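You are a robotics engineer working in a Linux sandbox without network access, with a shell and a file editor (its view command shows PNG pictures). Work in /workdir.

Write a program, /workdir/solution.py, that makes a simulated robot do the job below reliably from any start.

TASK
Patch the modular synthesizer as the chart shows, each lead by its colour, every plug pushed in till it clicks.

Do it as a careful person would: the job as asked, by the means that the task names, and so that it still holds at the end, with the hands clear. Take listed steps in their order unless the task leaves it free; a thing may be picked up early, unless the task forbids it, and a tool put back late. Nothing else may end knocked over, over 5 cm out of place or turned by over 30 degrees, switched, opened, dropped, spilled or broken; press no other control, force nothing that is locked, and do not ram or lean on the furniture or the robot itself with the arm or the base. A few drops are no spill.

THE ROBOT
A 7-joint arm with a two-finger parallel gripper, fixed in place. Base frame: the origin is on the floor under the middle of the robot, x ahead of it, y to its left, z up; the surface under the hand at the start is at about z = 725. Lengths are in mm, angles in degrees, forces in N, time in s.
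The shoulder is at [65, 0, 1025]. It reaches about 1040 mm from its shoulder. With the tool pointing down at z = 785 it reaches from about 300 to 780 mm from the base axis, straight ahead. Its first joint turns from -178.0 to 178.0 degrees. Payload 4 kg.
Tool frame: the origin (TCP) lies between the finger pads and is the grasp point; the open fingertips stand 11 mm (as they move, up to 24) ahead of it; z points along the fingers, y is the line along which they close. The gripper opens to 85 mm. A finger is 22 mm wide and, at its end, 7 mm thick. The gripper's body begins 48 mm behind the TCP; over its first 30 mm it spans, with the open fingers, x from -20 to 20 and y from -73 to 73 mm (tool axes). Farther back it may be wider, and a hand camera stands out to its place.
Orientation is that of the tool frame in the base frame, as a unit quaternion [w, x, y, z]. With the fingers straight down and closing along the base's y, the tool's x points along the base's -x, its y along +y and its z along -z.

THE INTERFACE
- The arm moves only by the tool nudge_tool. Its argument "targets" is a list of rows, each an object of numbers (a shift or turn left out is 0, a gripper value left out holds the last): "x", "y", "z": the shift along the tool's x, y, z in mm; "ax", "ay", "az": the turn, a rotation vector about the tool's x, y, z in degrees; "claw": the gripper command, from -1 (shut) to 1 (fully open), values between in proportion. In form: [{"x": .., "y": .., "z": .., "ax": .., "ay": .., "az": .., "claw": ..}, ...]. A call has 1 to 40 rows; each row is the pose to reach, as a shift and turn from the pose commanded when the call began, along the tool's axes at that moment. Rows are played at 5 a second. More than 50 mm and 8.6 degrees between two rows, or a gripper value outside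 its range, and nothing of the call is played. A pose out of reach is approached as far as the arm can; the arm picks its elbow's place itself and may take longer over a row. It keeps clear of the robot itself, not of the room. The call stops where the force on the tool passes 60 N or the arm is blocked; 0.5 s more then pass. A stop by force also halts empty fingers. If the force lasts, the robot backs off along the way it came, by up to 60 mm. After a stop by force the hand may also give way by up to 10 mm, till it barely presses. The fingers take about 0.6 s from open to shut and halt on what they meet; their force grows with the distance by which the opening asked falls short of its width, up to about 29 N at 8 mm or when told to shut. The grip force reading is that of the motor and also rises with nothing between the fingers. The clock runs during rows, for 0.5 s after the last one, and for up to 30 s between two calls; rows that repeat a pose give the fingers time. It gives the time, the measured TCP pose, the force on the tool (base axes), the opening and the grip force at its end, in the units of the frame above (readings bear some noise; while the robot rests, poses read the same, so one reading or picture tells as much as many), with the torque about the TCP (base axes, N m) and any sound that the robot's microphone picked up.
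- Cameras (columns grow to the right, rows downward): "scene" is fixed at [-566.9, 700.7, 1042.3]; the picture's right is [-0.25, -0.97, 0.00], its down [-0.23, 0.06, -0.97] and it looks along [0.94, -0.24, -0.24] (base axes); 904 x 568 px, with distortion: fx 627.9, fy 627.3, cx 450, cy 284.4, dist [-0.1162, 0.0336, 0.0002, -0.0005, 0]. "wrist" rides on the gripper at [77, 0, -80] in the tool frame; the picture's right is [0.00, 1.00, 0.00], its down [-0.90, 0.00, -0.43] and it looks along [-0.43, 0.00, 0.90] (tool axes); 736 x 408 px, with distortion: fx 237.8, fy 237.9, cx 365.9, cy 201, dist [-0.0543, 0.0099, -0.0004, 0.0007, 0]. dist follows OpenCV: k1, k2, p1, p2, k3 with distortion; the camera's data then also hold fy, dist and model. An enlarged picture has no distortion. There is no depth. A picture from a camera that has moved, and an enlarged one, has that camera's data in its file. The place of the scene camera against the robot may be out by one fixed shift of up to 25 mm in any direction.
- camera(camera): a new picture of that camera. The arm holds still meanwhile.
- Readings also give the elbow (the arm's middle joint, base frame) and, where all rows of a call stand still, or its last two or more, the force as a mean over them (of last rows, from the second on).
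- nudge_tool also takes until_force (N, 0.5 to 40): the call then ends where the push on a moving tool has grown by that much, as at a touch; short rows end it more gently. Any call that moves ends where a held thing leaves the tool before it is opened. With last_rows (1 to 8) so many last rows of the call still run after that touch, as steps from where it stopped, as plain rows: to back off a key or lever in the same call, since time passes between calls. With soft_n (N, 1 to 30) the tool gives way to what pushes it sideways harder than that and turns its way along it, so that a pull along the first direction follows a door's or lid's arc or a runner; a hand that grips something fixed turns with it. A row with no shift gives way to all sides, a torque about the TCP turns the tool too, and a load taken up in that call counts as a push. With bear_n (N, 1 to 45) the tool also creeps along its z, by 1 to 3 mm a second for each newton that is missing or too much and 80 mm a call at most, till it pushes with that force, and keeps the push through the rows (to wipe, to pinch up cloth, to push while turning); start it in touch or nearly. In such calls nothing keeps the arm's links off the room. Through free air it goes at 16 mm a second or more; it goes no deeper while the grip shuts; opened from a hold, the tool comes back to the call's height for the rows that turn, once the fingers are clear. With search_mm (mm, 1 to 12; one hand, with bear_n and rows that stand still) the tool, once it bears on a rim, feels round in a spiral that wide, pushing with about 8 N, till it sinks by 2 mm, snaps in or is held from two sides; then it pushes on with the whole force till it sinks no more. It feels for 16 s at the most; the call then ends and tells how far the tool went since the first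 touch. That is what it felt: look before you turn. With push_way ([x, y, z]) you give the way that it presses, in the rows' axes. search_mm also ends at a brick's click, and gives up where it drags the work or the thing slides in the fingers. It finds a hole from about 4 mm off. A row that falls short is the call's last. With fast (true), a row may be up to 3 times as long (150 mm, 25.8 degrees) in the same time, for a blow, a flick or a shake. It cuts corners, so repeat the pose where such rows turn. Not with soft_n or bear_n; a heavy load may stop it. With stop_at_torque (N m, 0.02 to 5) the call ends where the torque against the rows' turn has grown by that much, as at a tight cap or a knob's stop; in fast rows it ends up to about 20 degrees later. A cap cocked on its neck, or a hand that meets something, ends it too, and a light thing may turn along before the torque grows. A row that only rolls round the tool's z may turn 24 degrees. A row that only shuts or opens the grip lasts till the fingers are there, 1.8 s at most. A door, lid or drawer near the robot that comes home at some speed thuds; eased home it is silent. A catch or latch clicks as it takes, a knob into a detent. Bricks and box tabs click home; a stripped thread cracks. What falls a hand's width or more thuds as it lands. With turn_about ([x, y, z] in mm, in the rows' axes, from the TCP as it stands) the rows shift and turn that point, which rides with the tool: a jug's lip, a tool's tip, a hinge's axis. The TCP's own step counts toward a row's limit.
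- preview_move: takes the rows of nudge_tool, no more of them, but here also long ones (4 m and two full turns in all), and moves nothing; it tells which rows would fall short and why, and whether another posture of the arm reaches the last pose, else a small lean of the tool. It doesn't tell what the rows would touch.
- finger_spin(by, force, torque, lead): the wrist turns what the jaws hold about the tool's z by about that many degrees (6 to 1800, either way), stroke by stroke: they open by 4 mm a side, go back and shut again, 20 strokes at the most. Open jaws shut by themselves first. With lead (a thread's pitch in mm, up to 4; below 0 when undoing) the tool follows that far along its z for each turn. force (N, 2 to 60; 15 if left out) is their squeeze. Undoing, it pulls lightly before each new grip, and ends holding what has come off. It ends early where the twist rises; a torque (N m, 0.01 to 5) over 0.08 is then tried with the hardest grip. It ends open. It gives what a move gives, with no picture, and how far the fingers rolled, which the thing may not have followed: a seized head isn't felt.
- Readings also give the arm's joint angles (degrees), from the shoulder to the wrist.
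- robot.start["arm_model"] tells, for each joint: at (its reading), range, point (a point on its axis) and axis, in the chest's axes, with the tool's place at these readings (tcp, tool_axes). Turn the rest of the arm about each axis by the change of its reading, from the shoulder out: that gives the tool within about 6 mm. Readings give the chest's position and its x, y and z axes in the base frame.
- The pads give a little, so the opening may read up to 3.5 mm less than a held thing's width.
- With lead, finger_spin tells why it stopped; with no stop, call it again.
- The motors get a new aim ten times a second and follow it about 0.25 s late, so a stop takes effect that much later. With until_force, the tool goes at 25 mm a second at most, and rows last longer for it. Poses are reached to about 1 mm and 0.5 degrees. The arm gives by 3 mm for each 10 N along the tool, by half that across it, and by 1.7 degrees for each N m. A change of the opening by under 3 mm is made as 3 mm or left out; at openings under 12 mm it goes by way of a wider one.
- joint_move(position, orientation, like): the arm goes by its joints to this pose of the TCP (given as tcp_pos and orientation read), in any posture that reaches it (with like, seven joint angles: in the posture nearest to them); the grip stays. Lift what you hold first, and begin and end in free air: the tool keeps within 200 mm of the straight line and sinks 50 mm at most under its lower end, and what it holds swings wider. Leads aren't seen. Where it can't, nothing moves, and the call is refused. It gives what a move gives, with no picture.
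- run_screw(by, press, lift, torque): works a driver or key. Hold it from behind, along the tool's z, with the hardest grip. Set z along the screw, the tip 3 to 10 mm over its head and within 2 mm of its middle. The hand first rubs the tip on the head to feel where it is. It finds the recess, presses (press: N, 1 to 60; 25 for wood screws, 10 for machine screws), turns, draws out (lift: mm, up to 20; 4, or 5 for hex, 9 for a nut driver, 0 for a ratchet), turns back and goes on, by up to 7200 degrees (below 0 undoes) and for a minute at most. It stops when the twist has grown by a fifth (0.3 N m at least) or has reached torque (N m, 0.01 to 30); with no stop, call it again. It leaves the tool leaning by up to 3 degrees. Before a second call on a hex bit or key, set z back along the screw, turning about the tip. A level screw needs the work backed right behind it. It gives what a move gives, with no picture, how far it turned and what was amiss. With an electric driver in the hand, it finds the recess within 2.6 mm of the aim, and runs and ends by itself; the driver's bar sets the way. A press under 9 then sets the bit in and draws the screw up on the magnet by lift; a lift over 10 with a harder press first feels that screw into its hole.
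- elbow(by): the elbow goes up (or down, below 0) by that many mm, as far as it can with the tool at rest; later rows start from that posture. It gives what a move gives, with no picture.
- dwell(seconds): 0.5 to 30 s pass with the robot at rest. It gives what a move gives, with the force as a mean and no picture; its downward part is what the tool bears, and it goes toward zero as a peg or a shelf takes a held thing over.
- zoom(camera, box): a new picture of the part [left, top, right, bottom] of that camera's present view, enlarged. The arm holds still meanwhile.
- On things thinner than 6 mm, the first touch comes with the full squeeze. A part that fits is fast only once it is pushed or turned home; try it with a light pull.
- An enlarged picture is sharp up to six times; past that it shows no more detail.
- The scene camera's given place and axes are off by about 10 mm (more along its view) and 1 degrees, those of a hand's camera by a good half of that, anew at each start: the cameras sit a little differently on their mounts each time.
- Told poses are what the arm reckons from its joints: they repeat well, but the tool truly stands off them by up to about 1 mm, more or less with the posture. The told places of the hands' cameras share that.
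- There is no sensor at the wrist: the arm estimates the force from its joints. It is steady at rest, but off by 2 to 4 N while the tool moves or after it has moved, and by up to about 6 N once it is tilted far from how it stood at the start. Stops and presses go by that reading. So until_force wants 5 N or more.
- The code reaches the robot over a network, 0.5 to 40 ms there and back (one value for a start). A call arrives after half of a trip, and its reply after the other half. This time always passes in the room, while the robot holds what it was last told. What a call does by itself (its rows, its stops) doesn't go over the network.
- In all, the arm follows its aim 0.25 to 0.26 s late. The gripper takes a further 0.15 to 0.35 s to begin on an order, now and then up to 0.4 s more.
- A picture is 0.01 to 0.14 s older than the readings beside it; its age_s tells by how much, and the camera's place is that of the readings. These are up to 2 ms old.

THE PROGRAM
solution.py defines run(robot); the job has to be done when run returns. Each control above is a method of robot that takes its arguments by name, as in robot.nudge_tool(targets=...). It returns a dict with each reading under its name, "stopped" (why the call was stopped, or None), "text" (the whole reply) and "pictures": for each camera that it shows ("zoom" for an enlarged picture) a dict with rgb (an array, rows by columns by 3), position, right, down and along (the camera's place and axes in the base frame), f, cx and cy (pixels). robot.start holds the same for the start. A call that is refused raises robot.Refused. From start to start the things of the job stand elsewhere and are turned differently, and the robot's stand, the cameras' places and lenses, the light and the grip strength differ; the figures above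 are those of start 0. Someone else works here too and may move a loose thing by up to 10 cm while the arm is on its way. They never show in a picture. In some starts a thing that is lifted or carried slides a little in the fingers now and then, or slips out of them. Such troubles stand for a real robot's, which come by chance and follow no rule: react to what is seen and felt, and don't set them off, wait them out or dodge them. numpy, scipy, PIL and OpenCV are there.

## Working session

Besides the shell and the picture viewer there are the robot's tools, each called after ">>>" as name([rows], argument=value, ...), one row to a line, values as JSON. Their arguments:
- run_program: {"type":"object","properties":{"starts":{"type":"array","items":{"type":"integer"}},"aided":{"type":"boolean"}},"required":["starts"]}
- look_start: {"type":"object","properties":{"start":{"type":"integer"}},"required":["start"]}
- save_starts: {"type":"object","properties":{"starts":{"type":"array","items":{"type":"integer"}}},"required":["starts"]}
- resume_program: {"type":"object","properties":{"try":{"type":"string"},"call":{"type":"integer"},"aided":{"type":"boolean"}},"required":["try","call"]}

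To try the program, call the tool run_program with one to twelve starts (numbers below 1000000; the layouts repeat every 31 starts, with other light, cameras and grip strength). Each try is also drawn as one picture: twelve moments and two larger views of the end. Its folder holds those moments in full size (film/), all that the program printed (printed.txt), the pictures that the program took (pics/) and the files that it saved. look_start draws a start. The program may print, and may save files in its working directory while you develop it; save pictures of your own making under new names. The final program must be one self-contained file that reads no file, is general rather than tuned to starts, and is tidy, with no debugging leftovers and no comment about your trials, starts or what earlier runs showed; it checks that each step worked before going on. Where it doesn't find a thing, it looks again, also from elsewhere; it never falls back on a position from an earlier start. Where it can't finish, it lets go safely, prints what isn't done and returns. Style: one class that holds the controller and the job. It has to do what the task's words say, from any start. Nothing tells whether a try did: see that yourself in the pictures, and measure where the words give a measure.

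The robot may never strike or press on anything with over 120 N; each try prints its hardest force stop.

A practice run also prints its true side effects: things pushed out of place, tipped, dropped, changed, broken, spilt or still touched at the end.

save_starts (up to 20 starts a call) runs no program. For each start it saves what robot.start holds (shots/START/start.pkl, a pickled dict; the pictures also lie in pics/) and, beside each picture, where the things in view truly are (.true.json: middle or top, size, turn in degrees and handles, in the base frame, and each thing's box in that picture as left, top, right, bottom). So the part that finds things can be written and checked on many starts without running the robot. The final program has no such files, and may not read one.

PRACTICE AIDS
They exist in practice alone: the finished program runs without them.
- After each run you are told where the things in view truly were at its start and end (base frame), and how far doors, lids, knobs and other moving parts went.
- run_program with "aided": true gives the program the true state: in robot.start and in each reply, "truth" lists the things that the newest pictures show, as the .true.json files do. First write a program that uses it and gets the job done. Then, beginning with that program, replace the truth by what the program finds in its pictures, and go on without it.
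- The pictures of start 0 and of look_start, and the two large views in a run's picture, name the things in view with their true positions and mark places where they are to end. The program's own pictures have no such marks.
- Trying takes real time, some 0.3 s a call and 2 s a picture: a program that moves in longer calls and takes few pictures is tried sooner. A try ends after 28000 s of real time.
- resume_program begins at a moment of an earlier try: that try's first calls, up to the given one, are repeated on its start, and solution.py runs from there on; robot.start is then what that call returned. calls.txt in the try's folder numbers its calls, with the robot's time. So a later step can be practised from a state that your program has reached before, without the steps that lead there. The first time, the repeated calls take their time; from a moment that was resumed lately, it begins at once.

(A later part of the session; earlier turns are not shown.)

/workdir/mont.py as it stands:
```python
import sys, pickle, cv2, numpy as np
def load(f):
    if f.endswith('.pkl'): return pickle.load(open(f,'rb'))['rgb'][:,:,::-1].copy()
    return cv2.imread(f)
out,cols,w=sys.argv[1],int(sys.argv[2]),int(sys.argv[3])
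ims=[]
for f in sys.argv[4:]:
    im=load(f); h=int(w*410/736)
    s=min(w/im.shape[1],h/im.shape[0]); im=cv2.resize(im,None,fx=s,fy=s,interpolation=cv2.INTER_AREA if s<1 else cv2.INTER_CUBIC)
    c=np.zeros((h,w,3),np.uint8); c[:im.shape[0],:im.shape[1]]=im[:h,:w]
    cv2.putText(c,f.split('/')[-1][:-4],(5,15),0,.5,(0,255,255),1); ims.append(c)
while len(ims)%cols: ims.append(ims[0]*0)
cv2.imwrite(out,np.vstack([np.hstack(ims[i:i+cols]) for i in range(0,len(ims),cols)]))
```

>>> run_program(starts=[31,32,33,34,37,38,39,40,41,42,43,44])

```text
start 31: the program ran to its end; ended at 2049 s after 1208 calls; force stops 0; side effects: none; picture: runs/019_start31/film.png
truly, at the start (base frame, mm): patch lead middle [-40.0, 581.0, 728.0]; patch plug middle [54.0, 517.0, 731.0], turned 174.0 degrees; patch plug middle [70.0, 552.0, 731.0], turned -129.0 degrees; patch lead middle [136.0, 780.0, 728.0]; patch plug middle [180.0, 676.0, 731.0], turned 51.0 degrees; patch plug middle [212.0, 696.0, 731.0], turned 85.0 degrees; patch lead middle [288.0, 158.0, 728.0]; patch plug middle [221.0, 249.0, 731.0], turned 176.0 degrees; patch plug middle [255.0, 266.0, 731.0], turned -177.0 degrees; patch lead middle [-111.0, 497.0, 724.0]; patch plug middle [-5.0, 458.0, 731.0], turned -100.0 degrees; patch plug middle [1.0, 495.0, 731.0], turned -100.0 degrees; patch lead middle [527.0, 227.0, 728.0]; patch plug middle [462.0, 320.0, 731.0], turned 58.0 degrees; patch plug middle [496.0, 336.0, 731.0], turned 50.0 degrees; patch lead middle [54.0, 694.0, 728.0]
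truly, at the end (base frame, mm): patch lead middle [154.0, 439.0, 854.0]; patch plug middle [189.0, 516.0, 804.0], turned 29.0 degrees; patch plug middle [226.0, 483.0, 804.0], turned 55.0 degrees; patch lead middle [136.0, 780.0, 728.0]; patch plug middle [180.0, 676.0, 731.0], turned 51.0 degrees; patch plug middle [212.0, 696.0, 731.0], turned 85.0 degrees; patch lead middle [144.0, 556.0, 790.0]; patch plug middle [129.0, 556.0, 731.0], turned -14.0 degrees; patch plug middle [185.0, 463.0, 790.0], turned -107.0 degrees; patch lead middle [308.0, 350.0, 809.0]; patch plug middle [238.0, 421.0, 791.0], turned 20.0 degrees; patch plug middle [338.0, 382.0, 804.0], turned 144.0 degrees; patch lead middle [241.0, 296.0, 796.0]; patch plug middle [250.0, 360.0, 778.0], turned -148.0 degrees; patch plug middle [313.0, 354.0, 790.0], turned 105.0 degrees; patch lead middle [161.0, 368.0, 798.0]
Not done: the green lead is not in the jack at column 4, row 1; the yellow lead is not in the jack at column 2, row 3; the yellow lead is not in the jack at column 3, row 1; the blue lead is not in the jack at column 6, row 2.
t 2049 real 4411 cpu 250 calls 1208

start 32: the program ran to its end; ended at 1427 s after 825 calls; force stops 0; side effects: none; picture: runs/019_start32/film.png
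truly, at the start (base frame, mm): patch lead middle [543.0, 415.0, 729.0]; patch plug middle [472.0, 321.0, 731.0], turned 149.0 degrees; patch plug middle [507.0, 315.0, 731.0], turned 145.0 degrees; patch lead middle [638.0, 436.0, 728.0]; patch plug middle [660.0, 325.0, 731.0], turned 43.0 degrees; patch plug middle [695.0, 339.0, 731.0], turned 83.0 degrees; patch lead middle [533.0, -215.0, 728.0]; patch plug middle [518.0, -103.0, 731.0], turned 146.0 degrees; patch plug middle [556.0, -104.0, 731.0], turned 154.0 degrees; patch lead middle [401.0, 299.0, 728.0]; patch plug middle [429.0, 190.0, 731.0], turned 179.0 degrees; patch plug middle [464.0, 205.0, 731.0], turned -170.0 degrees; patch lead middle [596.0, -228.0, 728.0]; patch plug middle [619.0, -117.0, 731.0], turned 11.0 degrees; patch plug middle [654.0, -131.0, 731.0], turned 3.0 degrees; patch lead middle [562.0, 449.0, 729.0]
truly, at the end (base frame, mm): patch lead middle [639.0, 191.0, 830.0]; patch plug middle [614.0, 227.0, 804.0], turned -13.0 degrees; patch plug middle [613.0, 177.0, 805.0], turned 68.0 degrees; patch lead middle [513.0, 113.0, 859.0]; patch plug middle [613.0, 127.0, 805.0], turned 10.0 degrees; patch plug middle [538.0, 177.0, 777.0], turned 71.0 degrees; patch lead middle [639.0, 146.0, 839.0]; patch plug middle [613.0, 77.0, 804.0], turned 117.0 degrees; patch plug middle [576.0, 177.0, 791.0], turned -70.0 degrees; patch lead middle [535.0, 90.0, 808.0]; patch plug middle [613.0, 27.0, 804.0], turned -154.0 degrees; patch plug middle [576.0, 127.0, 790.0], turned -41.0 degrees; patch lead middle [480.0, 31.0, 815.0]; patch plug middle [538.0, 77.0, 777.0], turned -158.0 degrees; patch plug middle [575.0, 27.0, 790.0], turned 62.0 degrees; patch lead middle [518.0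, 31.0, 778.0]
All 14 plugs are in.
t 1427 real 3189 cpu 147 calls 825

start 33: the program ran to its end; ended at 2096 s after 1130 calls; force stops 0; side effects: none; picture: runs/019_start33/film.png
truly, at the start (base frame, mm): patch lead middle [370.0, 327.0, 728.0]; patch plug middle [341.0, 218.0, 731.0], turned 90.0 degrees; patch plug middle [379.0, 214.0, 731.0], turned 159.0 degrees; patch lead middle [602.0, 381.0, 728.0]; patch plug middle [553.0, 279.0, 731.0], turned 2.0 degrees; patch plug middle [590.0, 269.0, 731.0], turned 36.0 degrees; patch lead middle [423.0, -327.0, 728.0]; patch plug middle [410.0, -215.0, 731.0], turned 147.0 degrees; patch plug middle [448.0, -217.0, 731.0], turned 153.0 degrees; patch lead middle [306.0, 245.0, 728.0]; patch plug middle [264.0, 140.0, 731.0], turned 143.0 degrees; patch plug middle [301.0, 132.0, 731.0], turned 154.0 degrees; patch lead middle [511.0, -323.0, 728.0]; patch plug middle [499.0, -210.0, 731.0], turned 29.0 degrees; patch plug middle [537.0, -212.0, 731.0], turned 20.0 degrees; patch lead middle [447.0, 338.0, 728.0]
truly, at the end (base frame, mm): patch lead middle [389.0, 107.0, 802.0]; patch plug middle [454.0, 78.0, 804.0], turned -169.0 degrees; patch plug middle [455.0, 128.0, 805.0], turned -10.0 degrees; patch lead middle [369.0, 15.0, 787.0]; patch plug middle [452.0, 28.0, 804.0], turned -2.0 degrees; patch plug middle [379.0, 80.0, 777.0], turned 129.0 degrees; patch lead middle [377.0, 15.0, 789.0]; patch plug middle [416.0, 80.0, 790.0], turned 29.0 degrees; patch plug middle [450.0, -22.0, 804.0], turned -174.0 degrees; patch lead middle [369.0, -6.0, 813.0]; patch plug middle [448.0, -72.0, 805.0], turned -9.0 degrees; patch plug middle [414.0, 29.0, 790.0], turned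 -3.0 degrees; patch lead middle [329.0, -76.0, 790.0]; patch plug middle [411.0, -71.0, 790.0], turned 150.0 degrees; patch plug middle [375.0, -20.0, 777.0], turned -179.0 degrees; patch lead middle [459.0, -76.0, 824.0]
All 14 plugs are in.
t 2096 real 4997 cpu 243 calls 1130

start 34: the program ran to its end; ended at 1312 s after 718 calls; force stops 0; side effects: none; picture: runs/019_start34/film.png
truly, at the start (base frame, mm): patch lead middle [54.0, 652.0, 728.0]; patch plug middle [123.0, 562.0, 731.0], turned 101.0 degrees; patch plug middle [149.0, 589.0, 731.0], turned -149.0 degrees; patch lead middle [166.0, 743.0, 729.0]; patch plug middle [252.0, 674.0, 731.0], turned -99.0 degrees; patch plug middle [272.0, 699.0, 731.0], turned 63.0 degrees; patch lead middle [448.0, 220.0, 728.0]; patch plug middle [336.0, 242.0, 731.0], turned -134.0 degrees; patch plug middle [352.0, 277.0, 731.0], turned -132.0 degrees; patch lead middle [98.0, 521.0, 728.0]; patch plug middle [115.0, 412.0, 731.0], turned 175.0 degrees; patch plug middle [152.0, 420.0, 731.0], turned -177.0 degrees; patch lead middle [644.0, 249.0, 728.0]; patch plug middle [558.0, 322.0, 731.0], turned 72.0 degrees; patch plug middle [587.0, 347.0, 731.0], turned 64.0 degrees; patch lead middle [144.0, 688.0, 729.0]
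truly, at the end (base frame, mm): patch lead middle [260.0, 488.0, 823.0]; patch plug middle [299.0, 558.0, 804.0], turned 35.0 degrees; patch plug middle [336.0, 525.0, 804.0], turned 67.0 degrees; patch lead middle [293.0, 494.0, 868.0]; patch plug middle [285.0, 469.0, 777.0], turned 58.0 degrees; patch plug middle [372.0, 491.0, 804.0], turned -141.0 degrees; patch lead middle [345.0, 422.0, 790.0]; patch plug middle [409.0, 457.0, 804.0], turned -45.0 degrees; patch plug middle [310.0, 497.0, 790.0], turned -75.0 degrees; patch lead middle [396.0, 493.0, 829.0]; patch plug middle [347.0, 463.0, 791.0], turned -156.0 degrees; patch plug middle [446.0, 423.0, 804.0], turned 29.0 degrees; patch lead middle [380.0, 330.0, 799.0]; patch plug middle [358.0, 401.0, 777.0], turned -12.0 degrees; patch plug middle [420.0, 395.0, 791.0], turned 123.0 degrees; patch lead middle [376.0, 343.0, 803.0]
All 14 plugs are in.
t 1312 real 3302 cpu 124 calls 718

start 37: the program ran to its end; ended at 1420 s after 826 calls; force stops 0; side effects: none; picture: runs/019_start37/film.png
truly, at the start (base frame, mm): patch lead middle [197.0, 607.0, 730.0]; patch plug middle [234.0, 499.0, 731.0], turned 26.0 degrees; patch plug middle [264.0, 518.0, 731.0], turned 31.0 degrees; patch lead middle [244.0, 698.0, 728.0]; patch plug middle [341.0, 640.0, 731.0], turned 91.0 degrees; patch plug middle [355.0, 675.0, 731.0], turned 133.0 degrees; patch lead middle [619.0, 93.0, 729.0]; patch plug middle [583.0, 201.0, 731.0], turned -172.0 degrees; patch plug middle [621.0, 206.0, 731.0], turned -172.0 degrees; patch lead middle [135.0, 524.0, 728.0]; patch plug middle [189.0, 425.0, 731.0], turned -167.0 degrees; patch plug middle [219.0, 448.0, 731.0], turned -156.0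 degrees; patch lead middle [720.0, 175.0, 728.0]; patch plug middle [645.0, 261.0, 731.0], turned 63.0 degrees; patch plug middle [678.0, 281.0, 731.0], turned 55.0 degrees; patch lead middle [196.0, 637.0, 730.0]
truly, at the end (base frame, mm): patch lead middle [383.0, 427.0, 842.0]; patch plug middle [372.0, 502.0, 804.0], turned -23.0 degrees; patch plug middle [407.0, 467.0, 804.0], turned 77.0 degrees; patch lead middle [384.0, 360.0, 863.0]; patch plug middle [355.0, 413.0, 777.0], turned 12.0 degrees; patch plug middle [443.0, 432.0, 804.0], turned 58.0 degrees; patch lead middle [410.0, 373.0, 801.0]; patch plug middle [381.0, 440.0, 791.0], turned 149.0 degrees; patch plug middle [478.0, 397.0, 805.0], turned -138.0 degrees; patch lead middle [494.0, 404.0, 829.0]; patch plug middle [514.0, 361.0, 805.0], turned 9.0 degrees; patch plug middle [417.0, 405.0, 790.0], turned -20.0 degrees; patch lead middle [431.0, 276.0, 801.0]; patch plug middle [426.0, 343.0, 777.0], turned 106.0 degrees; patch plug middle [488.0, 335.0, 790.0], turned -153.0 degrees; patch lead middle [436.0, 286.0, 799.0]
All 14 plugs are in.
t 1420 real 3501 cpu 147 calls 826

start 38: the program ran to its end; ended at 1618 s after 929 calls; force stops 0; side effects: none; picture: runs/019_start38/film.png
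truly, at the start (base frame, mm): patch lead middle [26.0, 578.0, 728.0]; patch plug middle [135.0, 548.0, 731.0], turned -166.0 degrees; patch plug middle [139.0, 586.0, 731.0], turned -111.0 degrees; patch lead middle [170.0, 740.0, 729.0]; patch plug middle [264.0, 685.0, 731.0], turned -107.0 degrees; patch plug middle [283.0, 712.0, 731.0], turned -112.0 degrees; patch lead middle [372.0, 151.0, 728.0]; patch plug middle [300.0, 239.0, 731.0], turned 166.0 degrees; patch plug middle [333.0, 258.0, 731.0], turned 172.0 degrees; patch lead middle [80.0, 439.0, 728.0]; patch plug middle [155.0, 354.0, 731.0], turned -154.0 degrees; patch plug middle [179.0, 383.0, 731.0], turned -143.0 degrees; patch lead middle [650.0, 226.0, 728.0]; patch plug middle [565.0, 302.0, 731.0], turned 71.0 degrees; patch plug middle [594.0, 325.0, 731.0], turned 63.0 degrees; patch lead middle [131.0, 743.0, 728.0]
truly, at the end (base frame, mm): patch lead middle [236.0, 448.0, 799.0]; patch plug middle [291.0, 489.0, 804.0], turned -59.0 degrees; patch plug middle [253.0, 522.0, 804.0], turned 42.0 degrees; patch lead middle [272.0, 385.0, 805.0]; patch plug middle [329.0, 456.0, 804.0], turned -41.0 degrees; patch plug middle [242.0, 432.0, 777.0], turned 146.0 degrees; patch lead middle [268.0, 394.0, 804.0]; patch plug middle [266.0, 460.0, 791.0], turned 32.0 degrees; patch plug middle [367.0, 424.0, 805.0], turned -121.0 degrees; patch lead middle [325.0, 361.0, 798.0]; patch plug middle [304.0, 428.0, 790.0], turned -23.0 degrees; patch plug middle [405.0, 391.0, 804.0], turned 35.0 degrees; patch lead middle [396.0, 364.0, 828.0]; patch plug middle [380.0, 363.0, 790.0], turned -117.0 degrees; patch plug middle [318.0, 367.0, 777.0], turned -139.0 degrees; patch lead middle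 [315.0, 336.0, 802.0]
All 14 plugs are in.
t 1618 real 4151 cpu 191 calls 929

start 39: the program ran to its end; ended at 1634 s after 903 calls; force stops 0; side effects: none; picture: runs/019_start39/film.png
truly, at the start (base frame, mm): patch lead middle [-1.0, 501.0, 730.0]; patch plug middle [48.0, 400.0, 731.0], turned -167.0 degrees; patch plug middle [79.0, 422.0, 731.0], turned 113.0 degrees; patch lead middle [87.0, 763.0, 728.0]; patch plug middle [147.0, 667.0, 731.0], turned 60.0 degrees; patch plug middle [175.0, 692.0, 731.0], turned 94.0 degrees; patch lead middle [522.0, 170.0, 728.0]; patch plug middle [423.0, 226.0, 731.0], turned -159.0 degrees; patch plug middle [447.0, 255.0, 731.0], turned -153.0 degrees; patch lead middle [-90.0, 564.0, 728.0]; patch plug middle [-10.0, 485.0, 731.0], turned -147.0 degrees; patch plug middle [12.0, 516.0, 731.0], turned -137.0 degrees; patch lead middle [619.0, 264.0, 728.0]; patch plug middle [507.0, 284.0, 731.0], turned 102.0 degrees; patch plug middle [520.0, 320.0, 731.0], turned 94.0 degrees; patch lead middle [11.0, 681.0, 728.0]
truly, at the end (base frame, mm): patch lead middle [164.0, 487.0, 807.0]; patch plug middle [234.0, 490.0, 804.0], turned -20.0 degrees; patch plug middle [202.0, 528.0, 804.0], turned -35.0 degrees; patch lead middle [218.0, 381.0, 802.0]; patch plug middle [266.0, 452.0, 804.0], turned 42.0 degrees; patch plug middle [177.0, 441.0, 777.0], turned 145.0 degrees; patch lead middle [234.0, 386.0, 798.0]; patch plug middle [205.0, 465.0, 792.0], turned -25.0 degrees; patch plug middle [299.0, 414.0, 804.0], turned -122.0 degrees; patch lead middle [252.0, 363.0, 793.0]; patch plug middle [237.0, 427.0, 792.0], turned -2.0 degrees; patch plug middle [331.0, 376.0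, 804.0], turned -6.0 degrees; patch lead middle [244.0, 291.0, 799.0]; patch plug middle [241.0, 365.0, 778.0], turned -44.0 degrees; patch plug middle [302.0, 351.0, 792.0], turned 122.0 degrees; patch lead middle [246.0, 321.0, 793.0]
All 14 plugs are in.
t 1634 real 3792 cpu 180 calls 903

start 40: the program ran to its end; ended at 2089 s after 1149 calls; force stops 0; side effects: none; picture: runs/019_start40/film.png
truly, at the start (base frame, mm): patch lead middle [105.0, 529.0, 728.0]; patch plug middle [169.0, 435.0, 735.0], turned -97.0 degrees; patch plug middle [202.0, 467.0, 731.0], turned -143.0 degrees; patch lead middle [240.0, 665.0, 728.0]; patch plug middle [327.0, 592.0, 731.0], turned 78.0 degrees; patch plug middle [346.0, 624.0, 731.0], turned 111.0 degrees; patch lead middle [453.0, 128.0, 728.0]; patch plug middle [339.0, 115.0, 731.0], turned -118.0 degrees; patch plug middle [344.0, 152.0, 731.0], turned -115.0 degrees; patch lead middle [156.0, 399.0, 728.0]; patch plug middle [182.0, 287.0, 731.0], turned 162.0 degrees; patch plug middle [215.0, 305.0, 731.0], turned -169.0 degrees; patch lead middle [659.0, 138.0, 728.0]; patch lead middle [139.0, 592.0, 728.0]; patch plug middle [219.0, 512.0, 731.0], turned 77.0 degrees; patch plug middle [241.0, 544.0, 731.0], turned 77.0 degrees
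truly, at the end (base frame, mm): patch lead middle [238.0, 364.0, 771.0]; patch plug middle [122.0, 423.0, 733.0], turned 126.0 degrees; patch plug middle [301.0, 427.0, 804.0], turned 32.0 degrees; patch lead middle [336.0, 273.0, 798.0]; patch plug middle [376.0, 361.0, 804.0], turned 47.0 degrees; patch plug middle [289.0, 338.0, 777.0], turned 130.0 degrees; patch lead middle [408.0, 206.0, 786.0]; patch plug middle [413.0, 328.0, 804.0], turned -119.0 degrees; patch plug middle [436.0, 111.0, 731.0], turned -67.0 degrees; patch lead middle [371.0, 266.0, 803.0]; patch plug middle [451.0, 294.0, 804.0], turned -56.0 degrees; patch plug middle [351.0, 333.0, 790.0], turned -14.0 degrees; patch lead middle [379.0, 209.0, 779.0]; patch plug middle [425.0, 266.0, 791.0], turned -81.0 degrees; patch plug middle [363.0, 271.0, 778.0], turned -96.0 degrees; patch lead middle [395.0, 209.0, 786.0]
Not done: the white lead is not in the jack at column 2, row 1; the green lead is not in the jack at column 2, row 2.
t 2089 real 5017 cpu 227 calls 1149

start 41: the program ran to its end; ended at 2075 s after 1160 calls; force stops 0; side effects: none; picture: runs/019_start41/film.png
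truly, at the start (base frame, mm): patch lead middle [91.0, 672.0, 728.0]; patch plug middle [167.0, 589.0, 731.0], turned -103.0 degrees; patch plug middle [191.0, 619.0, 731.0], turned -143.0 degrees; patch lead middle [200.0, 795.0, 728.0]; patch plug middle [280.0, 715.0, 731.0], turned 73.0 degrees; patch plug middle [302.0, 746.0, 731.0], turned 107.0 degrees; patch lead middle [642.0, 204.0, 729.0]; patch plug middle [538.0, 249.0, 731.0], turned 58.0 degrees; patch plug middle [558.0, 280.0, 731.0], turned 56.0 degrees; patch lead middle [129.0, 580.0, 728.0]; patch plug middle [147.0, 469.0, 731.0], turned 19.0 degrees; patch plug middle [183.0, 480.0, 731.0], turned 19.0 degrees; patch lead middle [672.0, 255.0, 729.0]; patch plug middle [621.0, 357.0, 731.0], turned -160.0 degrees; patch plug middle [645.0, 363.0, 731.0], turned -156.0 degrees; patch lead middle [153.0, 740.0, 728.0]
truly, at the end (base frame, mm): patch lead middle [303.0, 530.0, 793.0]; patch plug middle [364.0, 565.0, 804.0], turned -66.0 degrees; patch plug middle [327.0, 599.0, 804.0], turned 36.0 degrees; patch lead middle [200.0, 795.0, 728.0]; patch plug middle [280.0, 715.0, 731.0], turned 73.0 degrees; patch plug middle [302.0, 746.0, 731.0], turned 107.0 degrees; patch lead middle [347.0, 466.0, 799.0]; patch plug middle [338.0, 537.0, 792.0], turned 121.0 degrees; patch plug middle [437.0, 496.0, 805.0], turned -133.0 degrees; patch lead middle [392.0, 465.0, 796.0]; patch plug middle [473.0, 462.0, 804.0], turned 39.0 degrees; patch plug middle [374.0, 503.0, 790.0], turned 10.0 degrees; patch lead middle [396.0, 365.0, 816.0]; patch plug middle [385.0, 441.0, 777.0], turned 161.0 degrees; patch plug middle [447.0, 434.0, 792.0], turned 108.0 degrees; patch lead middle [474.0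, 477.0, 839.0]
Not done: the yellow lead is not in the jack at column 2, row 3; the yellow lead is not in the jack at column 3, row 1.
t 2075 real 5111 cpu 235 calls 1160

start 42: the program ran to its end; ended at 1764 s after 970 calls; force stops 0; side effects: none; picture: runs/019_start42/film.png
truly, at the start (base frame, mm): patch lead middle [576.0, 398.0, 728.0]; patch plug middle [548.0, 288.0, 731.0], turned 104.0 degrees; patch plug middle [586.0, 285.0, 731.0], turned 161.0 degrees; patch lead middle [771.0, 407.0, 728.0]; patch plug middle [753.0, 295.0, 731.0], turned 19.0 degrees; patch plug middle [791.0, 296.0, 731.0], turned 52.0 degrees; patch lead middle [630.0, -271.0, 728.0]; patch plug middle [597.0, -162.0, 731.0], turned 157.0 degrees; patch plug middle [635.0, -158.0, 731.0], turned 163.0 degrees; patch lead middle [484.0, 289.0, 728.0]; patch plug middle [478.0, 176.0, 731.0], turned 162.0 degrees; patch plug middle [516.0, 180.0, 731.0], turned 173.0 degrees; patch lead middle [740.0, -294.0, 728.0]; patch plug middle [728.0, -181.0, 731.0], turned 29.0 degrees; patch plug middle [766.0, -183.0, 731.0], turned 20.0 degrees; patch lead middle [673.0, 434.0, 728.0]
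truly, at the end (base frame, mm): patch lead middle [583.0, 147.0, 839.0]; patch plug middle [660.0, 187.0, 804.0], turned -1.0 degrees; patch plug middle [668.0, 138.0, 804.0], turned 46.0 degrees; patch lead middle [637.0, 114.0, 816.0]; patch plug middle [594.0, 126.0, 777.0], turned 74.0 degrees; patch plug middle [676.0, 89.0, 805.0], turned 121.0 degrees; patch lead middle [603.0, 57.0, 797.0]; patch plug middle [631.0, 132.0, 790.0], turned -102.0 degrees; patch plug middle [684.0, 39.0, 804.0], turned 161.0 degrees; patch lead middle [683.0, 41.0, 830.0]; patch plug middle [691.0, -10.0, 804.0], turned -94.0 degrees; patch plug middle [639.0, 83.0, 790.0], turned -63.0 degrees; patch lead middle [575.0, 3.0, 782.0]; patch plug middle [654.0, -16.0, 791.0], turned 116.0 degrees; patch plug middle [609.0, 28.0, 777.0], turned 10.0 degrees; patch lead middle [580.0, -18.0, 856.0]
All 14 plugs are in.
t 1764 real 3882 cpu 179 calls 970

start 43: the program ran to its end; ended at 2078 s after 1229 calls; force stops 0; side effects: none; picture: runs/019_start43/film.png
truly, at the start (base frame, mm): patch lead middle [641.0, -77.0, 729.0]; patch plug middle [543.0, -133.0, 731.0], turned 130.0 degrees; patch plug middle [567.0, -163.0, 731.0], turned 130.0 degrees; patch lead middle [757.0, -235.0, 728.0]; patch plug middle [702.0, -333.0, 731.0], turned -1.0 degrees; patch plug middle [738.0, -346.0, 731.0], turned 32.0 degrees; patch lead middle [146.0, -563.0, 728.0]; patch plug middle [215.0, -473.0, 731.0], turned 124.0 degrees; patch plug middle [241.0, -501.0, 731.0], turned 107.0 degrees; patch lead middle [492.0, -50.0, 728.0]; patch plug middle [423.0, -140.0, 731.0], turned 128.0 degrees; patch plug middle [456.0, -157.0, 731.0], turned 139.0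 degrees; patch lead middle [238.0, -650.0, 728.0]; patch plug middle [328.0, -581.0, 731.0], turned -30.0 degrees; patch plug middle [346.0, -615.0, 731.0], turned -38.0 degrees; patch lead middle [694.0, -87.0, 728.0]
truly, at the end (base frame, mm): patch lead middle [550.0, -364.0, 824.0]; patch plug middle [557.0, -302.0, 804.0], turned -139.0 degrees; patch plug middle [519.0, -334.0, 805.0], turned 52.0 degrees; patch lead middle [413.0, -306.0, 788.0]; patch plug middle [481.0, -367.0, 804.0], turned -34.0 degrees; patch plug middle [470.0, -278.0, 777.0], turned 2.0 degrees; patch lead middle [397.0, -328.0, 768.0]; patch plug middle [307.0, -397.0, 731.0], turned 123.0 degrees; patch plug middle [443.0, -400.0, 805.0], turned 136.0 degrees; patch lead middle [456.0, -416.0, 831.0]; patch plug middle [406.0, -432.0, 804.0], turned -56.0 degrees; patch plug middle [457.0, -339.0, 790.0], turned -111.0 degrees; patch lead middle [330.0, -357.0, 789.0]; patch plug middle [395.0, -343.0, 777.0], turned -105.0 degrees; patch plug middle [381.0, -404.0, 791.0], turned 21.0 degrees; patch lead middle [419.0, -435.0, 847.0]
Not done: the green lead is not in the jack at column 2, row 2.
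t 2078 real 4545 cpu 251 calls 1229

start 44: the program ran to its end; ended at 1313 s after 732 calls; force stops 0; side effects: none; picture: runs/019_start44/film.png
truly, at the start (base frame, mm): patch lead middle [298.0, 396.0, 728.0]; patch plug middle [323.0, 286.0, 731.0], turned -166.0 degrees; patch plug middle [358.0, 300.0, 731.0], turned -161.0 degrees; patch lead middle [616.0, 493.0, 728.0]; patch plug middle [646.0, 382.0, 731.0], turned 35.0 degrees; patch plug middle [673.0, 398.0, 731.0], turned 31.0 degrees; patch lead middle [475.0, -211.0, 728.0]; patch plug middle [455.0, -100.0, 731.0], turned 151.0 degrees; patch plug middle [493.0, -99.0, 731.0], turned 157.0 degrees; patch lead middle [362.0, 481.0, 728.0]; patch plug middle [356.0, 368.0, 731.0], turned 162.0 degrees; patch plug middle [393.0, 372.0, 731.0], turned 173.0 degrees; patch lead middle [574.0, -194.0, 728.0]; patch plug middle [531.0, -89.0, 731.0], turned 45.0 degrees; patch plug middle [568.0, -80.0, 731.0], turned 37.0 degrees; patch lead middle [510.0, 493.0, 729.0]
truly, at the end (base frame, mm): patch lead middle [419.0, 294.0, 828.0]; patch plug middle [491.0, 239.0, 804.0], turned -142.0 degrees; patch plug middle [490.0, 289.0, 804.0], turned -12.0 degrees; patch lead middle [390.0, 171.0, 850.0]; patch plug middle [493.0, 189.0, 804.0], turned 0.0 degrees; patch plug middle [416.0, 236.0, 777.0], turned 56.0 degrees; patch lead middle [417.0, 179.0, 828.0]; patch plug middle [495.0, 139.0, 804.0], turned -165.0 degrees; patch plug middle [454.0, 237.0, 790.0], turned 5.0 degrees; patch lead middle [415.0, 120.0, 800.0]; patch plug middle [456.0, 187.0, 790.0], turned -50.0 degrees; patch plug middle [497.0, 89.0, 804.0], turned -38.0 degrees; patch lead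 middle [480.0, 97.0, 828.0]; patch plug middle [420.0, 136.0, 777.0], turned -50.0 degrees; patch plug middle [459.0, 87.0, 791.0], turned 81.0 degrees; patch lead middle [396.0, 89.0, 792.0]
All 14 plugs are in.
t 1314 real 2928 cpu 136 calls 732
```

```bash
cd /workdir; ./sum.sh 019_start31 019_start40 019_start41 019_start43 019_start33 | cut -c1-190
```

```text
## 019_start31
36 gre1 t43: s2 P90 sh12 RG sk30 sh12 >11 t*2 p*3 OK
87 gre2 t118: s0*9 CAB P65 pin2 h*2 SNAG h*2 SNAG laid- y*2 F(0.92 [-0.21 0.28] 0.00)
169 gre2 t252: s0*9 CAB P65 pin3 h SNAG h SNAG laid- F(0.92 [-0.16 0.18] 0.00)
243 gre2 t357: s0*9 CAB P65 pin2 h SNAG RG- F(0.92 [0.02 -0.94] 0.50)
311 gre2 t468: s0*9 CAB P65 pin2 RG-
367 gre2 t559: s1 P35 sh12 RG sk30 sh0 y*2
406 gre2 t631: s1 c s0*8 CAB P65 pin3 h SNAG h SNAG laid- F(0.92 [-0.12 0.11] 0.00)
487 gre2 t748: s0*9 CAB P65 pin3 h SNAG h*2 !pop RG- F(0.93 [-0.13 0.12] 0.00) I*14
572 ora1 t888: s2 P45 sh12 >50 t p*2 OK
605 ora2 t948: s1 CAB P65 pin2 RG sk30 sh0 y*2
647 ora2 t1021: s1 P40 mv sh12 >42 t p*4 OK
683 red1 t1090: s1 P90 sk90*3 sh17
712 red1 t1133: s2 P90 sk90*3 sh18
742 red1 t1175: s2 P90 sk90*2 sh18
770 red1 t1217: s1 P30 sh10 h STOP SNAG y*8 F(0.80 [0.56 0.18] 0.00)
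798 red1 t1257: y*3 s1 P30 sh12 >21 t p*3 OK y*8
836 red2 t1327: y*7 s1 y P75 sh12 RG sk30 sh12 RG sk30*2 sh12 RG sk30*2 y sk30
904 red2 t1474: s1 P90 sh12 RG sk30 y sk30 y*2
935 red2 t1539: s1 P30 sh12 >40 t p*3 OK
969 whi1 t1606: s1 P30 sh12 >00 t p*3 OK
1008 whi2 t1666: s1 c P30 sh12 >10 t p*3 OK
1048 pur1 t1737: y*6 s2 y c P90 sh12 RG sk35 sh12 >32 t p*2 OK
1098 pur2 t1849: s0*2 s1 c P75 sh12 RG sk30 sh12 >41 t p*4 OK
1158 blu1 t1957: s2 P90 sh12 RG sk35 sh12 >31 t p*3 OK
## 019_start40
36 red1 t45: s2 P40 sh12 >40 t p*4 OK
69 red2 t92: s1 P90 sh12 RG sk30 y sk45 y
101 red2 t163: s1 P105 sh12 RG sk30*3 sh12 >21 t p*3 OK
157 ora1 t268: s2 P90 sh12 RG sk40 sk45 sh12 RG sk30 sh4 RG sk30 sh12 >50 t p*3 OK
233 ora2 t415: s1 c P75 sh12 RG sk45 sh12 >42 t p*3 OK
283 whi1 t511: s2 P30 sh12 >00 t p*3 OK
318 whi2 t571: s1 c P35 mv sh3 RG sk90 sh0
354 whi2 t638: y*5 s1 P45 sh12 y noon RG sk30 sh0
407 whi2 t725: y*4 s1 P105 sh12 RG y sk35
437 whi2 t790: s1 P90 sh12 RG sk30 sk40 sh0
470 whi2 t844: s1 P90 sh12 RG sk35 sh0
500 whi2 t892: s1 P120 sh12 RG sk35 y*5
528 whi2 t948: s1 c P40 sh12 y RG sk30 sk35 sh0
595 pur1 t1054: y*5 s0 y*8 s0 s2 c P45 sh12 >41 t p*4 OK
643 pur2 t1141: s1 CAB P115 pin3 h SNAG h SNAG laid- F(0.83 [-0.11 -0.09] 0.00)
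695 pur2 t1233: s1 c P40 sh12 >32 t p*3 OK
730 blu1 t1295: s2 P35 sh12 >51 t p*3 OK
766 blu2 t1366: s0*3 s1 P90 sh12 RG y sk30
805 blu2 t1438: s1 P90 sh12 RG sk40 sh12 >31 t p*3 OK
852 yel1 t1536: s2 P35 sh12 >20 t p*3 OK
886 yel2 t1599: s0 s1 c P40 sh12 >12 t p*3 OK
926 gre1 t1663: s2 c P35 sh12 >30 t p*3 OK
964 gre2 t1736: s1 c s1 c P45 sh3 h SNAG h laid- F(0.72 [0.16 0.02] 0.00)
1017 gre2 t1826: s1 c P75 sh12 h SNAG RG sk30 sh2 h SNAG h SNAG laid- F(0.73 [0.20 0.36] 0.00)
1088 gre2 t1966: s1 c P90 sh12 RG sk30*2 sk40 sh12 RG sk35 sh12 noon laid- y
## 019_start41
36 ora1 t45: s2 P90 sh12 RG sk35 y sk35
64 ora1 t79: s2 P90 sh12 RG y sk30
89 ora1 t109: s2 P75 sh12 RG y sk35
114 ora1 t140: s2 P30 sh12 >50 t p*3 OK y*2
145 ora2 t180: s1 P40 sh12 >42 t p*3 OK
180 red1 t239: s2 P105 sh12 RG sk30*2 sh12 >40 t p*5 OK
236 red2 t343: s1 P90 sh12 RG sk30 sk40 sk45 sh12 RG sk30*2 sk40 sh12 RG sk35*2 sh6
317 red2 t519: s1 c P105 sh12 RG sk30 sk45 sk60 sh12 RG sk40 sh4 RG sk40*3 sh12
397 red2 t677: s1 c P35 sh3 RG sk30 sk40 sk45 sh7 RG sk30 sh12 >21 t*3 p*7 R p*2 OK
489 whi1 t844: s2 P30 sh12 >00 t p*3 OK y*3
524 whi2 t902: s1 c P30 sh12 >10 t p*3 OK y*3
559 gre1 t960: s2 P90 sh12 laid-
584 gre1 t1006: s1 P90 sk90 sh12 RG sk35 sh3 RG sk30 sh3 RG sk30 sh12 >30 t p*3 OK y*3
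663 gre2 t1162: s0*9 CAB P115 pin0
714 gre2 t1224: s0*8 STOP y CAB P65 pin2 RG- F(0.79 [0.27 0.29] 0.00)
777 gre2 t1333: s0 s1 P90 sh12 RG sk30 sh7 y*2 RG sk30 sh12 >11 t p*2 OK
848 blu1 t1498: s2 P90 sh12 RG sk30
877 blu1 t1556: s1 P30 sk30 sh6 RG sk30 sh12 >51 t p*3 OK
930 blu2 t1648: s0*3 s1 c P30 sh12 >31 t p*5 R p*3 OK y*6
992 pur1 t1747: s1 P75 sh0
1012 pur1 t1779: s2 CAB P65 pin3 RG sk35 sh12 >32 t p*5 OK STOP h STOP h STOP SNAG F(0.74 [-0.05 0.27] 0.00)
1086 pur2 t1927: s0 s1 c P75 sh12 RG sk30 sk45 sh12 RG sk30 sh12 y >41 t p*4 OK
## 019_start43
39 ora1 t50: s2 P40 sh12 >50 t p*5 R p*3 OK
85 ora2 t117: s1 P105 sh12 RG sk30 sh12 >42 t p*3 OK
131 red1 t209: s2 P90 sh12 RG sk30 sh12 >21 t p*3 OK
181 red2 t303: s1 c P35 sh12 >40 t p*3 OK y
219 yel1 t374: s2 P35 sh12 >20 t p*4 OK y*2
255 yel2 t437: s0 s1 c P30 sh12 >12 t p*3 OK
297 whi1 t500: s2 P35 sh12 >00 t p*7 R p*6 OK
345 whi2 t578: s1 P105 sh12 RG sk35 sh0 y
378 whi2 t644: s1 P40 sh12 RG sk30 sh0 y*2
409 whi2 t697: s1 P40 sh12 RG sk35 sh0 y
439 whi2 t748: s1 P90 sh12 RG sk30 sk45
472 whi2 t812: s1 P90 sh12 RG sk30 sk35 sk40 sh12 RG sk35 sh4 RG- y
528 whi2 t917: s1 c P75 sk75 sh12 RG sk40*2 sh12 >10 t p*4 OK y*3
587 gre1 t1018: s1 c P90 mv sh12 RG sk40 sh12 >30 t p*3 OK y
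638 gre2 t1107: s0 s1 CAB P65 pin0
673 gre2 t1158: s1 y CAB P65 pin2
699 gre2 t1200: s1 CAB P65 pin0
725 gre2 t1246: s1 CAB P65 pin0
752 gre2 t1296: s1 c s1 c s0 s1 c CAB P90 pin0
796 gre2 t1352: s0 s1 c s1 c s1 c s0*3 s1 c s0*2 P35 mv CAB P65 pin0
878 gre2 t1466: s0 s1 c s0*3 s1 c s0*2 CAB P90 pin0
933 blu1 t1544: s2 P40 sh12 >51 t p*5 OK
970 blu2 t1619: s1 c P40 sh12 >31 t p*6 R p*3 OK y*3
1018 pur1 t1701: y*4 s2 c CAB P115 pin6 RG sk35 sh12 >32 t p*5 R p*3 OK
1097 pur2 t1843: s1 c P75 sh12 RG sk30 sh7 RG sk75 sh12 RG sk30 sh12 >41 t p*3 OK
1175 gre2 t1991: s0*4 s1 c s1 c s0*2 P35 mv P120
## 019_start33
37 whi1 t48: s2 c P30 sh12 >00 t p*4 OK
74 whi2 t96: s1 P120
87 whi2 t116: s1 c P120 sh12 RG sk30 y
124 whi2 t191: s1 c P45 mv sh12 >10 t p*3 OK
165 yel1 t268: s2 P105 sh12 RG sk35 sh12 >20 t p*3 OK
214 yel2 t356: s1 P120 sh12 RG y sk40
243 yel2 t408: s1 P90 sh12 RG sk35 y sk40
273 yel2 t465: s1 P45 sh12 >12 t p*3 OK
308 ora1 t532: s2 c P90 sh12 RG sk40 sh12 >50 t p*3 OK
358 ora2 t624: s1 c P35 sk35 y
382 ora2 t663: s1 c P35 sh12 >42 t p*2 OK
420 gre1 t734: s2 P45 sh12 >30 t p*3 OK
457 gre2 t802: s1 c P35 sk45 sh12 >11 t p*3 OK
499 blu1 t879: s2 P30 sh12 >51 t p*2 OK
533 blu2 t952: s1 c P35 sh12 >31 t p*3 OK
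569 pur1 t1010: s2 P45 sh12 >41 t p*3 OK
603 pur2 t1073: s1 c P75 sh12 RG y sk30
635 pur2 t1126: s1 P90 sh12 RG sk30 y sk35
668 pur2 t1181: s1 P75 sh12 RG sk45 sk60 sh12 RG sk45 sh12 RG sk45 sh4
735 pur2 t1317: s1 c P35 sh12 >32 t p*5 OK
775 red1 t1391: s2 P30 sh12 >40 t p*2 OK
809 red2 t1455: s1 c P105 sh12 RG y sk30
844 red2 t1534: s1 P105 sh12 RG sk30 sh0 y
880 red2 t1606: s1 CAB noon*3 P65 pin3 RG noon*5 sk105 sh0 y
919 red2 t1695: y*10 UNW s1 c P90 sh12 RG sk30 sk40*2 sh12 RG sk30*2 sh12 RG sk30*2 sk45 sh12
1009 red2 t1878: s1 c P90 sh12 RG sk30*3 sh12 RG
1060 red2 t1966: s1 c P60 sh12 RG sk30*2 sh12 RG sk30 sh12 >21 t p*4 OK
```

```bash
cd /workdir; awk '$1>=354 && $1<=595' runs/019_start40/log.txt | cut -c1-200 | grep -v "went\|elbow" | head -120; ls runs/019_start40/d | awk -F_ '$1>=354 && $1<=595' | grep jpg | tr '\n' ' '
```

```text
354 ===== white ((1 0)) 638.40
356    rehearsal failed 32 0
357    rehearsal failed 34 0
358    rehearsal failed 33 0
359    rehearsal failed 27 0
360    rehearsal failed 38 0
365 in sight white (0.56 0.34) ((0.69 True [-283.0 -59.1 5.9] [-1.00 -0.05 0.00]))
365 costs (123.76) (0.00)
371 plan 123.76 45 [52 53 0 115 100 -46 -16] ((1 0) 80.00 82.90)
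373 hover [0.81 0.68] 0.77 [-283.1 -59.4 6.1] [-1.00 -0.05 0.00] [66 48 24 116 101 -64 -20]
375 at grasp [-0.18 0.08 0.92] [2.5 -1.8 1.3]
376 straddling [0.73] [0.73] [-0.6 0.6 -1.9] 4.73
377 shut 11.90 27.80
379 held 0.59 tip [12.1 0.3 44.0] angle 42.49 0.90 was [14.6 -0.0 44.0] 44.79
383    rehearsal failed 13 0
384    no onward place True
395 laid True [-319.6 -74.4 6.9] [1.4 -2.4 1.4]
396 REGRIP (None [-319.5 -74.3 6.0] [-0.98 -0.22 0.00])
399 skimmed 30 [0.29 1.13 0.24] [1.0 -1.8 0.8]
400 straddling [0.15] [0.19] [0.4 3.0 4.4] 3.84
401 shut 0.00 22.50
407 ===== white ((1 0)) 725.30
407    rehearsal failed 31 0
407    rehearsal failed 32 0
407    rehearsal failed 31 0
407    rehearsal failed 33 0
411 in sight white (0.53 0.34 0.31) ((0.73 True [-213.2 -81.5 6.2] [-0.90 -0.44 0.00]))
411 costs (170.00) (0.00)
411    to table 45.94 [-229.6 -151.2 28.0] [-0.98 -0.20 -0.00] False
413 plan 161.24 105 [88 43 0 111 28 33 52] None
415 hover [0.70 0.74] 0.49 [-213.2 -82.1 8.5] [-0.91 -0.31 -0.26] [87 36 -3 109 25 41 55]
417 at grasp [-0.36 0.85 0.84] [-0.2 -2.2 1.3]
418 straddling [0.55] [0.32] [-4.4 -3.7 -4.0] 6.34
419 shut 11.90 28.00
421 held 0.54 tip [24.8 -0.1 15.9] angle 104.54 0.09 was [25.3 0.0 16.0] 104.69
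421    to table 47.11 [-229.9 -151.1 28.6] [-0.98 -0.20 0.00] True
426 laid True [-223.8 -150.5 6.8] [0.30 -0.70 0.80]
427 REGRIP (None [-223.7 -150.6 6.0] [-0.98 -0.20 0.00])
431    rehearsal failed 5 0
431 skimmed 35 [-7.7 -2.0 4.1] [0.20 -1.50 0.80]
437 ===== white ((1 0)) 789.50
441 in sight white (0.55 0.34) ((0.74 True [-214.9 -139.5 6.0] [-0.62 -0.79 0.00]))
441 costs (170.00) (0.00)
441    to table 46.95 [-287.8 -124.5 26.0] [-0.31 -0.95 0.00] False
443 plan 154.23 90 [81 38 -0 123 -0 19 109] None
445 hover [0.70 0.76] 0.55 [-215.0 -139.7 8.4] [-0.61 -0.79 -0.11] [80 30 -0 121 1 29 108]
447 at grasp [-0.28 -0.28 -0.09] [0.50 -0.90 1.20]
448 straddling [0.55] [0.55] [-0.25 -0.06 0.38] 3.91
449 shut 11.60 28.10
451 held 0.61 tip [26.7 0.0 19.7] angle 87.96 0.38 was [26.0 0.0 19.1] 89.74
451    to table 48.75 [-287.7 -123.6 25.7] [-0.31 -0.95 0.00] True
455 laid True [-288.6 -124.7 7.7] [0.6 -2.1 3.5]
456 REGRIP (None [-288.3 -124.6 6.0] [-0.31 -0.95 0.00])
459 skimmed 30 [0.12 0.66 0.24] [1.0 -2.3 1.6]
460 straddling [0.31] [0.59] [-0.7 2.4 -0.8] 26.95
462 skimmed 40 [-0.35 -0.47 -0.31] [1.8 -2.0 -0.1]
463 straddling [0.18] [0.23] [0.6 1.4 -8.5] 20.58
464 shut 0.00 22.70
470 ===== white ((1 0)) 843.70
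474 in sight white (0.49 0.42 0.42 0.35 0.34 0.30) ((0.79 True [-260.8 -99.9 6.0] [-0.85 -0.53 0.00]))
474 costs (156.43) (0.00)
474    to table 57.18 [-319.6 -124.7 26.0] [-0.75 -0.67 0.00] False
476 plan 133.01 90 [83 41 0 112 -0 27 87] None
478 hover [0.70 0.78] 0.67 [-260.6 -99.2 6.2] [-0.85 -0.53 0.00] [77 35 -9 110 9 36 79]
480 at grasp [0.44 -0.71 0.27] [0.6 -0.1 2.7]
481 straddling [0.59] [0.58] [0.14 -0.16 -1.19] 7.93
482 shut 11.90 27.30
484 held 0.56 tip [24.8 0.1 23.7] angle 82.31 0.30 was [26.5 0.0 19.2] 90.12
484    to table 60.73 [-318.7 -123.8 27.2] [-0.75 -0.67 -0.00] True
487 laid True [-319.7 -124.9 7.8] [0.4 -0.4 1.6]
488 REGRIP (None [-319.7 -125.1 6.0] [-0.74 -0.67 0.00])
491 skimmed 35 [0.30 0.16 0.30] [0.7 -3.2 1.4]
492 straddling [0.20] [0.20] [-0.3 1.6 -1.3] 1.51
493 shut 0.00 22.70
500 ===== white ((1 0)) 892.50
504 in sight white (0.55 0.34 0.33 0.30 0.30) ((0.81 True [-268.3 -92.9 5.9] [-0.89 -0.46 0.00]))
504 costs (170.00) (0.00)
504    to table 61.02 [-266.9 -152.3 28.3] [-0.98 -0.20 0.00] False
506 plan 158.69 120 [103 50 -0 99 35 51 35] None
508 hover [0.71 0.77] 0.48 [-268.8 -92.4 7.3] [-0.88 -0.46 -0.13] [105 45 0 97 31 58 40]
510 at grasp [1.6 0.5 0.0] [0.2 -1.6 0.6]
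511 straddling [0.46] [0.36] [4.7 -3.9 -13.1] 5.21
512 shut 11.90 27.90
514 held 0.69 tip [24.5 -0.2 9.8] angle 120.34 -0.56 was [24.9 0.0 9.9] 120.30
514    to table 73.75 [-326.5 7.4 30.3] [-0.67 0.75 -0.00] True
518 laid True [-320.2 0.9 9.8] [0.2 -1.8 1.1]
519 REGRIP (None [-320.2 0.9 6.0] [-0.66 0.76 0.00])
522    move ended stopped in row 17: the force on the tool changed by as much as was asked; the commanded po 0.00 [0.40 -1.20 0.70] [60 62 -19 137 5 -69 23]
522 skimmed 35 [1.1 1.4 9.6] [0.40 -1.20 0.70]
524    rehearsal failed 8 0
524    rehearsal failed 7 0
524    rehearsal failed 6 0
524    rehearsal failed 8 0
524    rehearsal failed 10 0
528 ===== white ((1 0)) 948.20
533 in sight white (0.58 0.46 0.44 0.42 0.41 0.38) ((0.74 False [-300.0 -0.0 6.7] [-0.98 0.04 0.20]))
533 costs (170.00) (0.00)
547 confirm [0.68 0.73] [-299.6 -0.2 6.7] [-0.99 0.05 -0.10]
553 plan 128.85 40 [55 53 -0 111 93 -43 -17] ((1 0) 80.00 82.96)
555 hover [0.78 0.67 0.72] 0.71 [-299.2 -0.3 6.6] [-0.99 0.04 -0.10] [57 46 6 114 98 -48 -24]
557 at grasp [0.56 -0.40 -0.22] [1.0 -1.6 2.3]
558 straddling [0.75] [0.75] [0.13 0.06 -0.40] 1.13
559 shut 11.90 27.70
561 held 0.57 tip [14.1 0.1 45.6] angle 40.02 0.33 was [13.8 0.0 45.2] 40.20
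565    rehearsal failed 12 0
566    to table 122.02 [-302.4 -96.1 25.5] [-0.98 -0.20 -0.00] True
580 laid True [-319.9 -100.6 7.2] [0.4 -1.7 2.1]
581 REGRIP (None [-319.9 -100.6 6.0] [-0.98 -0.21 0.00])
584 skimmed 30 [0.16 -0.70 0.34] [1.2 -2.0 1.1]
585 straddling [0.17] [0.69] [-2.9 -1.5 -5.8] 16.37
587 skimmed 35 [-0.06 0.27 0.36] [0.20 -1.50 1.10]
588 straddling [0.15] [0.16] [2.5 -0.8 -6.4] 29.96
589 shut 0.00 22.50
595 ===== purple ((3 2) (4 1)) 1053.90
595    rehearsal failed 36 0
595    rehearsal failed 37 0
595    rehearsal failed 35 0
595    rehearsal failed 37 0
595    rehearsal failed 25 0
0354_scene.jpg 0364_survey_white.jpg 0365_examine_white.jpg 0373_hover_white.jpg 0376_straddle_white.jpg 0379_held_white.jpg 0400_straddle_white.jpg 0407_scene.jpg 0410_survey_white.jpg 0411_examine_white.jpg 0415_hover_white.jpg 0418_straddle_white.jpg 0421_held_white.jpg 0437_scene.jpg 0440_survey_white.jpg 0441_examine_white.jpg 0445_hover_white.jpg 0448_straddle_white.jpg 0451_held_white.jpg 0460_straddle_white.jpg 0463_straddle_white.jpg 0470_scene.jpg 0473_survey_white.jpg 0474_examine_white.jpg 0478_hover_white.jpg 0481_straddle_white.jpg 0484_held_white.jpg 0492_straddle_white.jpg 0500_scene.jpg 0503_survey_white.jpg 0504_examine_white.jpg 0508_hover_white.jpg 0511_straddle_white.jpg 0514_held_white.jpg 0528_scene.jpg 0532_survey_white.jpg 0533_examine_white.jpg 0547_confirm_white.jpg 0555_hover_white.jpg 0558_straddle_white.jpg 0561_held_white.jpg 0585_straddle_white.jpg 0588_straddle_white.jpg 0595_scene.jpg 
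```

```bash
cd /workdir; d=runs/019_start40/d; python mont.py m.jpg 3 560 $d/0364_survey_white.jpg $d/0400_straddle_white.jpg $d/0410_survey_white.jpg $d/0460_straddle_white.jpg $d/0463_straddle_white.jpg $d/0473_survey_white.jpg $d/0492_straddle_white.jpg $d/0585_straddle_white.jpg $d/0588_straddle_white.jpg; awk '$1>=69 && $1<=233' runs/019_start40/log.txt | cut -c1-170 | grep "====\|laid\|REGRIP\|skimmed\|stradd\|shut\|held\|to table"
```

```text
69 ===== red ((2 1)) 92.20
73    to table 70.25 [32.4 -125.3 26.0] [-0.84 0.55 0.00] False
81 straddling [0.78] [0.78] [0.03 -0.18 -1.39] 3.59
82 shut 11.90 27.20
84 held 0.60 tip [24.9 0.0 28.5] angle 74.73 0.20 was [25.4 0.0 28.6] 74.82
84    to table 102.89 [165.4 -98.8 27.9] [-0.98 -0.20 -0.00] True
90 laid True [159.9 -99.3 7.6] [-0.30 -1.20 1.00]
91 REGRIP (None [160.1 -99.4 6.0] [-0.98 -0.21 0.00])
94 skimmed 30 [0.91 1.15 0.94] [0.6 -1.6 3.0]
95 straddling [0.28] [0.70] [2.5 -4.4 3.0] 31.30
95 skimmed 45 [5.5 1.6 -4.3] [0.6 -1.6 3.0]
101 ===== red ((2 1)) 163.30
105    to table 60.07 [91.2 -96.9 29.3] [-0.84 0.55 -0.00] False
113 straddling [0.71] [0.71] [0.25 -0.15 -0.76] 0.37
114 shut 11.60 28.10
116 held 0.61 tip [25.2 -0.0 15.2] angle 105.03 0.11 was [25.4 0.0 15.2] 104.90
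116    to table 79.32 [91.3 -96.9 29.3] [-0.84 0.55 -0.00] True
122 laid True [95.6 -99.0 8.4] [-0.7 -0.4 1.9]
123 REGRIP (None [95.7 -99.1 6.0] [-0.84 0.55 0.00])
129 skimmed 30 [0.5 0.6 2.3] [0.7 -2.4 5.2]
130 straddling [0.41] [0.74] [7.0 2.5 3.4] 19.77
132 skimmed 30 [0.45 0.16 -0.13] [2.3 -3.5 5.3]
133 straddling [0.36] [0.72] [4.1 2.6 3.1] 5.77
135 skimmed 30 [-1.15 -0.17 -0.22] [1.4 -3.4 5.5]
136 shut 11.90 28.00
138 held 0.64 tip [13.1 1.2 48.0] angle 33.96 2.28 was [7.5 0.0 45.7] 30.00
146 held 0.75 tip [13.8 -0.0 48.3] angle 34.38 0.73 was [13.1 1.2 48.0] 33.96
157 ===== orange ((4 2) (5 0)) 267.90
162    to table 53.36 [192.5 -100.0 26.0] [-1.00 0.06 0.00] False
169 straddling [0.72] [0.72] [0.24 -0.05 -0.53] 0.43
170 shut 11.90 27.70
172 held 0.63 tip [26.3 -0.1 18.9] angle 90.26 -0.07 was [26.5 -0.0 19.0] 90.00
172    to table 53.73 [192.2 -100.0 26.0] [-1.00 0.06 0.00] True
175 laid True [192.0 -100.0 8.7] [-0.4 -0.9 6.0]
176 REGRIP (None [192.0 -99.9 6.0] [-1.00 0.06 0.00])
179 skimmed 40 [0.21 -0.05 -0.18] [1.2 -1.9 2.1]
180 straddling [0.33] [0.70] [-2.9 -0.4 -6.8] 13.34
182 skimmed 45 [0.14 0.14 0.48] [0.80 -0.60 1.40]
183 straddling [0.76] [0.76] [-6.1 -1.3 -5.9] 10.92
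184 shut 11.90 27.80
186 held 0.57 tip [12.0 0.0 33.8] angle 56.18 0.12 was [14.8 0.0 44.0] 44.45
186    to table 71.69 [225.9 -2.1 28.4] [-0.67 0.75 -0.00] True
191 laid True [224.1 -0.3 6.7] [0.5 -0.7 1.8]
192 REGRIP (None [224.2 -0.2 6.0] [-0.67 0.74 0.00])
195 skimmed 30 [0.56 0.45 0.04] [-0.10 -1.30 1.20]
196 straddling [0.30] [0.39] [0.8 3.3 -26.8] 56.11
197 shut 3.60 23.40
199    to table 72.42 [291.7 57.2 23.6] [-0.20 0.98 -0.00] False
206 laid True [287.9 75.3 9.1] [0.8 -0.3 4.9]
208 REGRIP (0.79 [290.3 48.0 5.2] [-0.42 0.91 -0.07])
211 skimmed 30 [-0.06 -0.21 0.52] [-0.1 -2.1 1.7]
212 straddling [0.86] [0.86] [0.0 -0.3 -2.6] 2.77
213 shut 11.90 28.00
215 held 0.63 tip [5.7 0.2 46.2] angle 27.53 0.52 was [7.0 0.0 47.1] 29.86
223 held 0.58 tip [5.8 -0.3 46.3] angle 27.59 0.43 was [5.7 0.2 46.2] 27.53
233 ===== orange ((4 2)) 414.60
```

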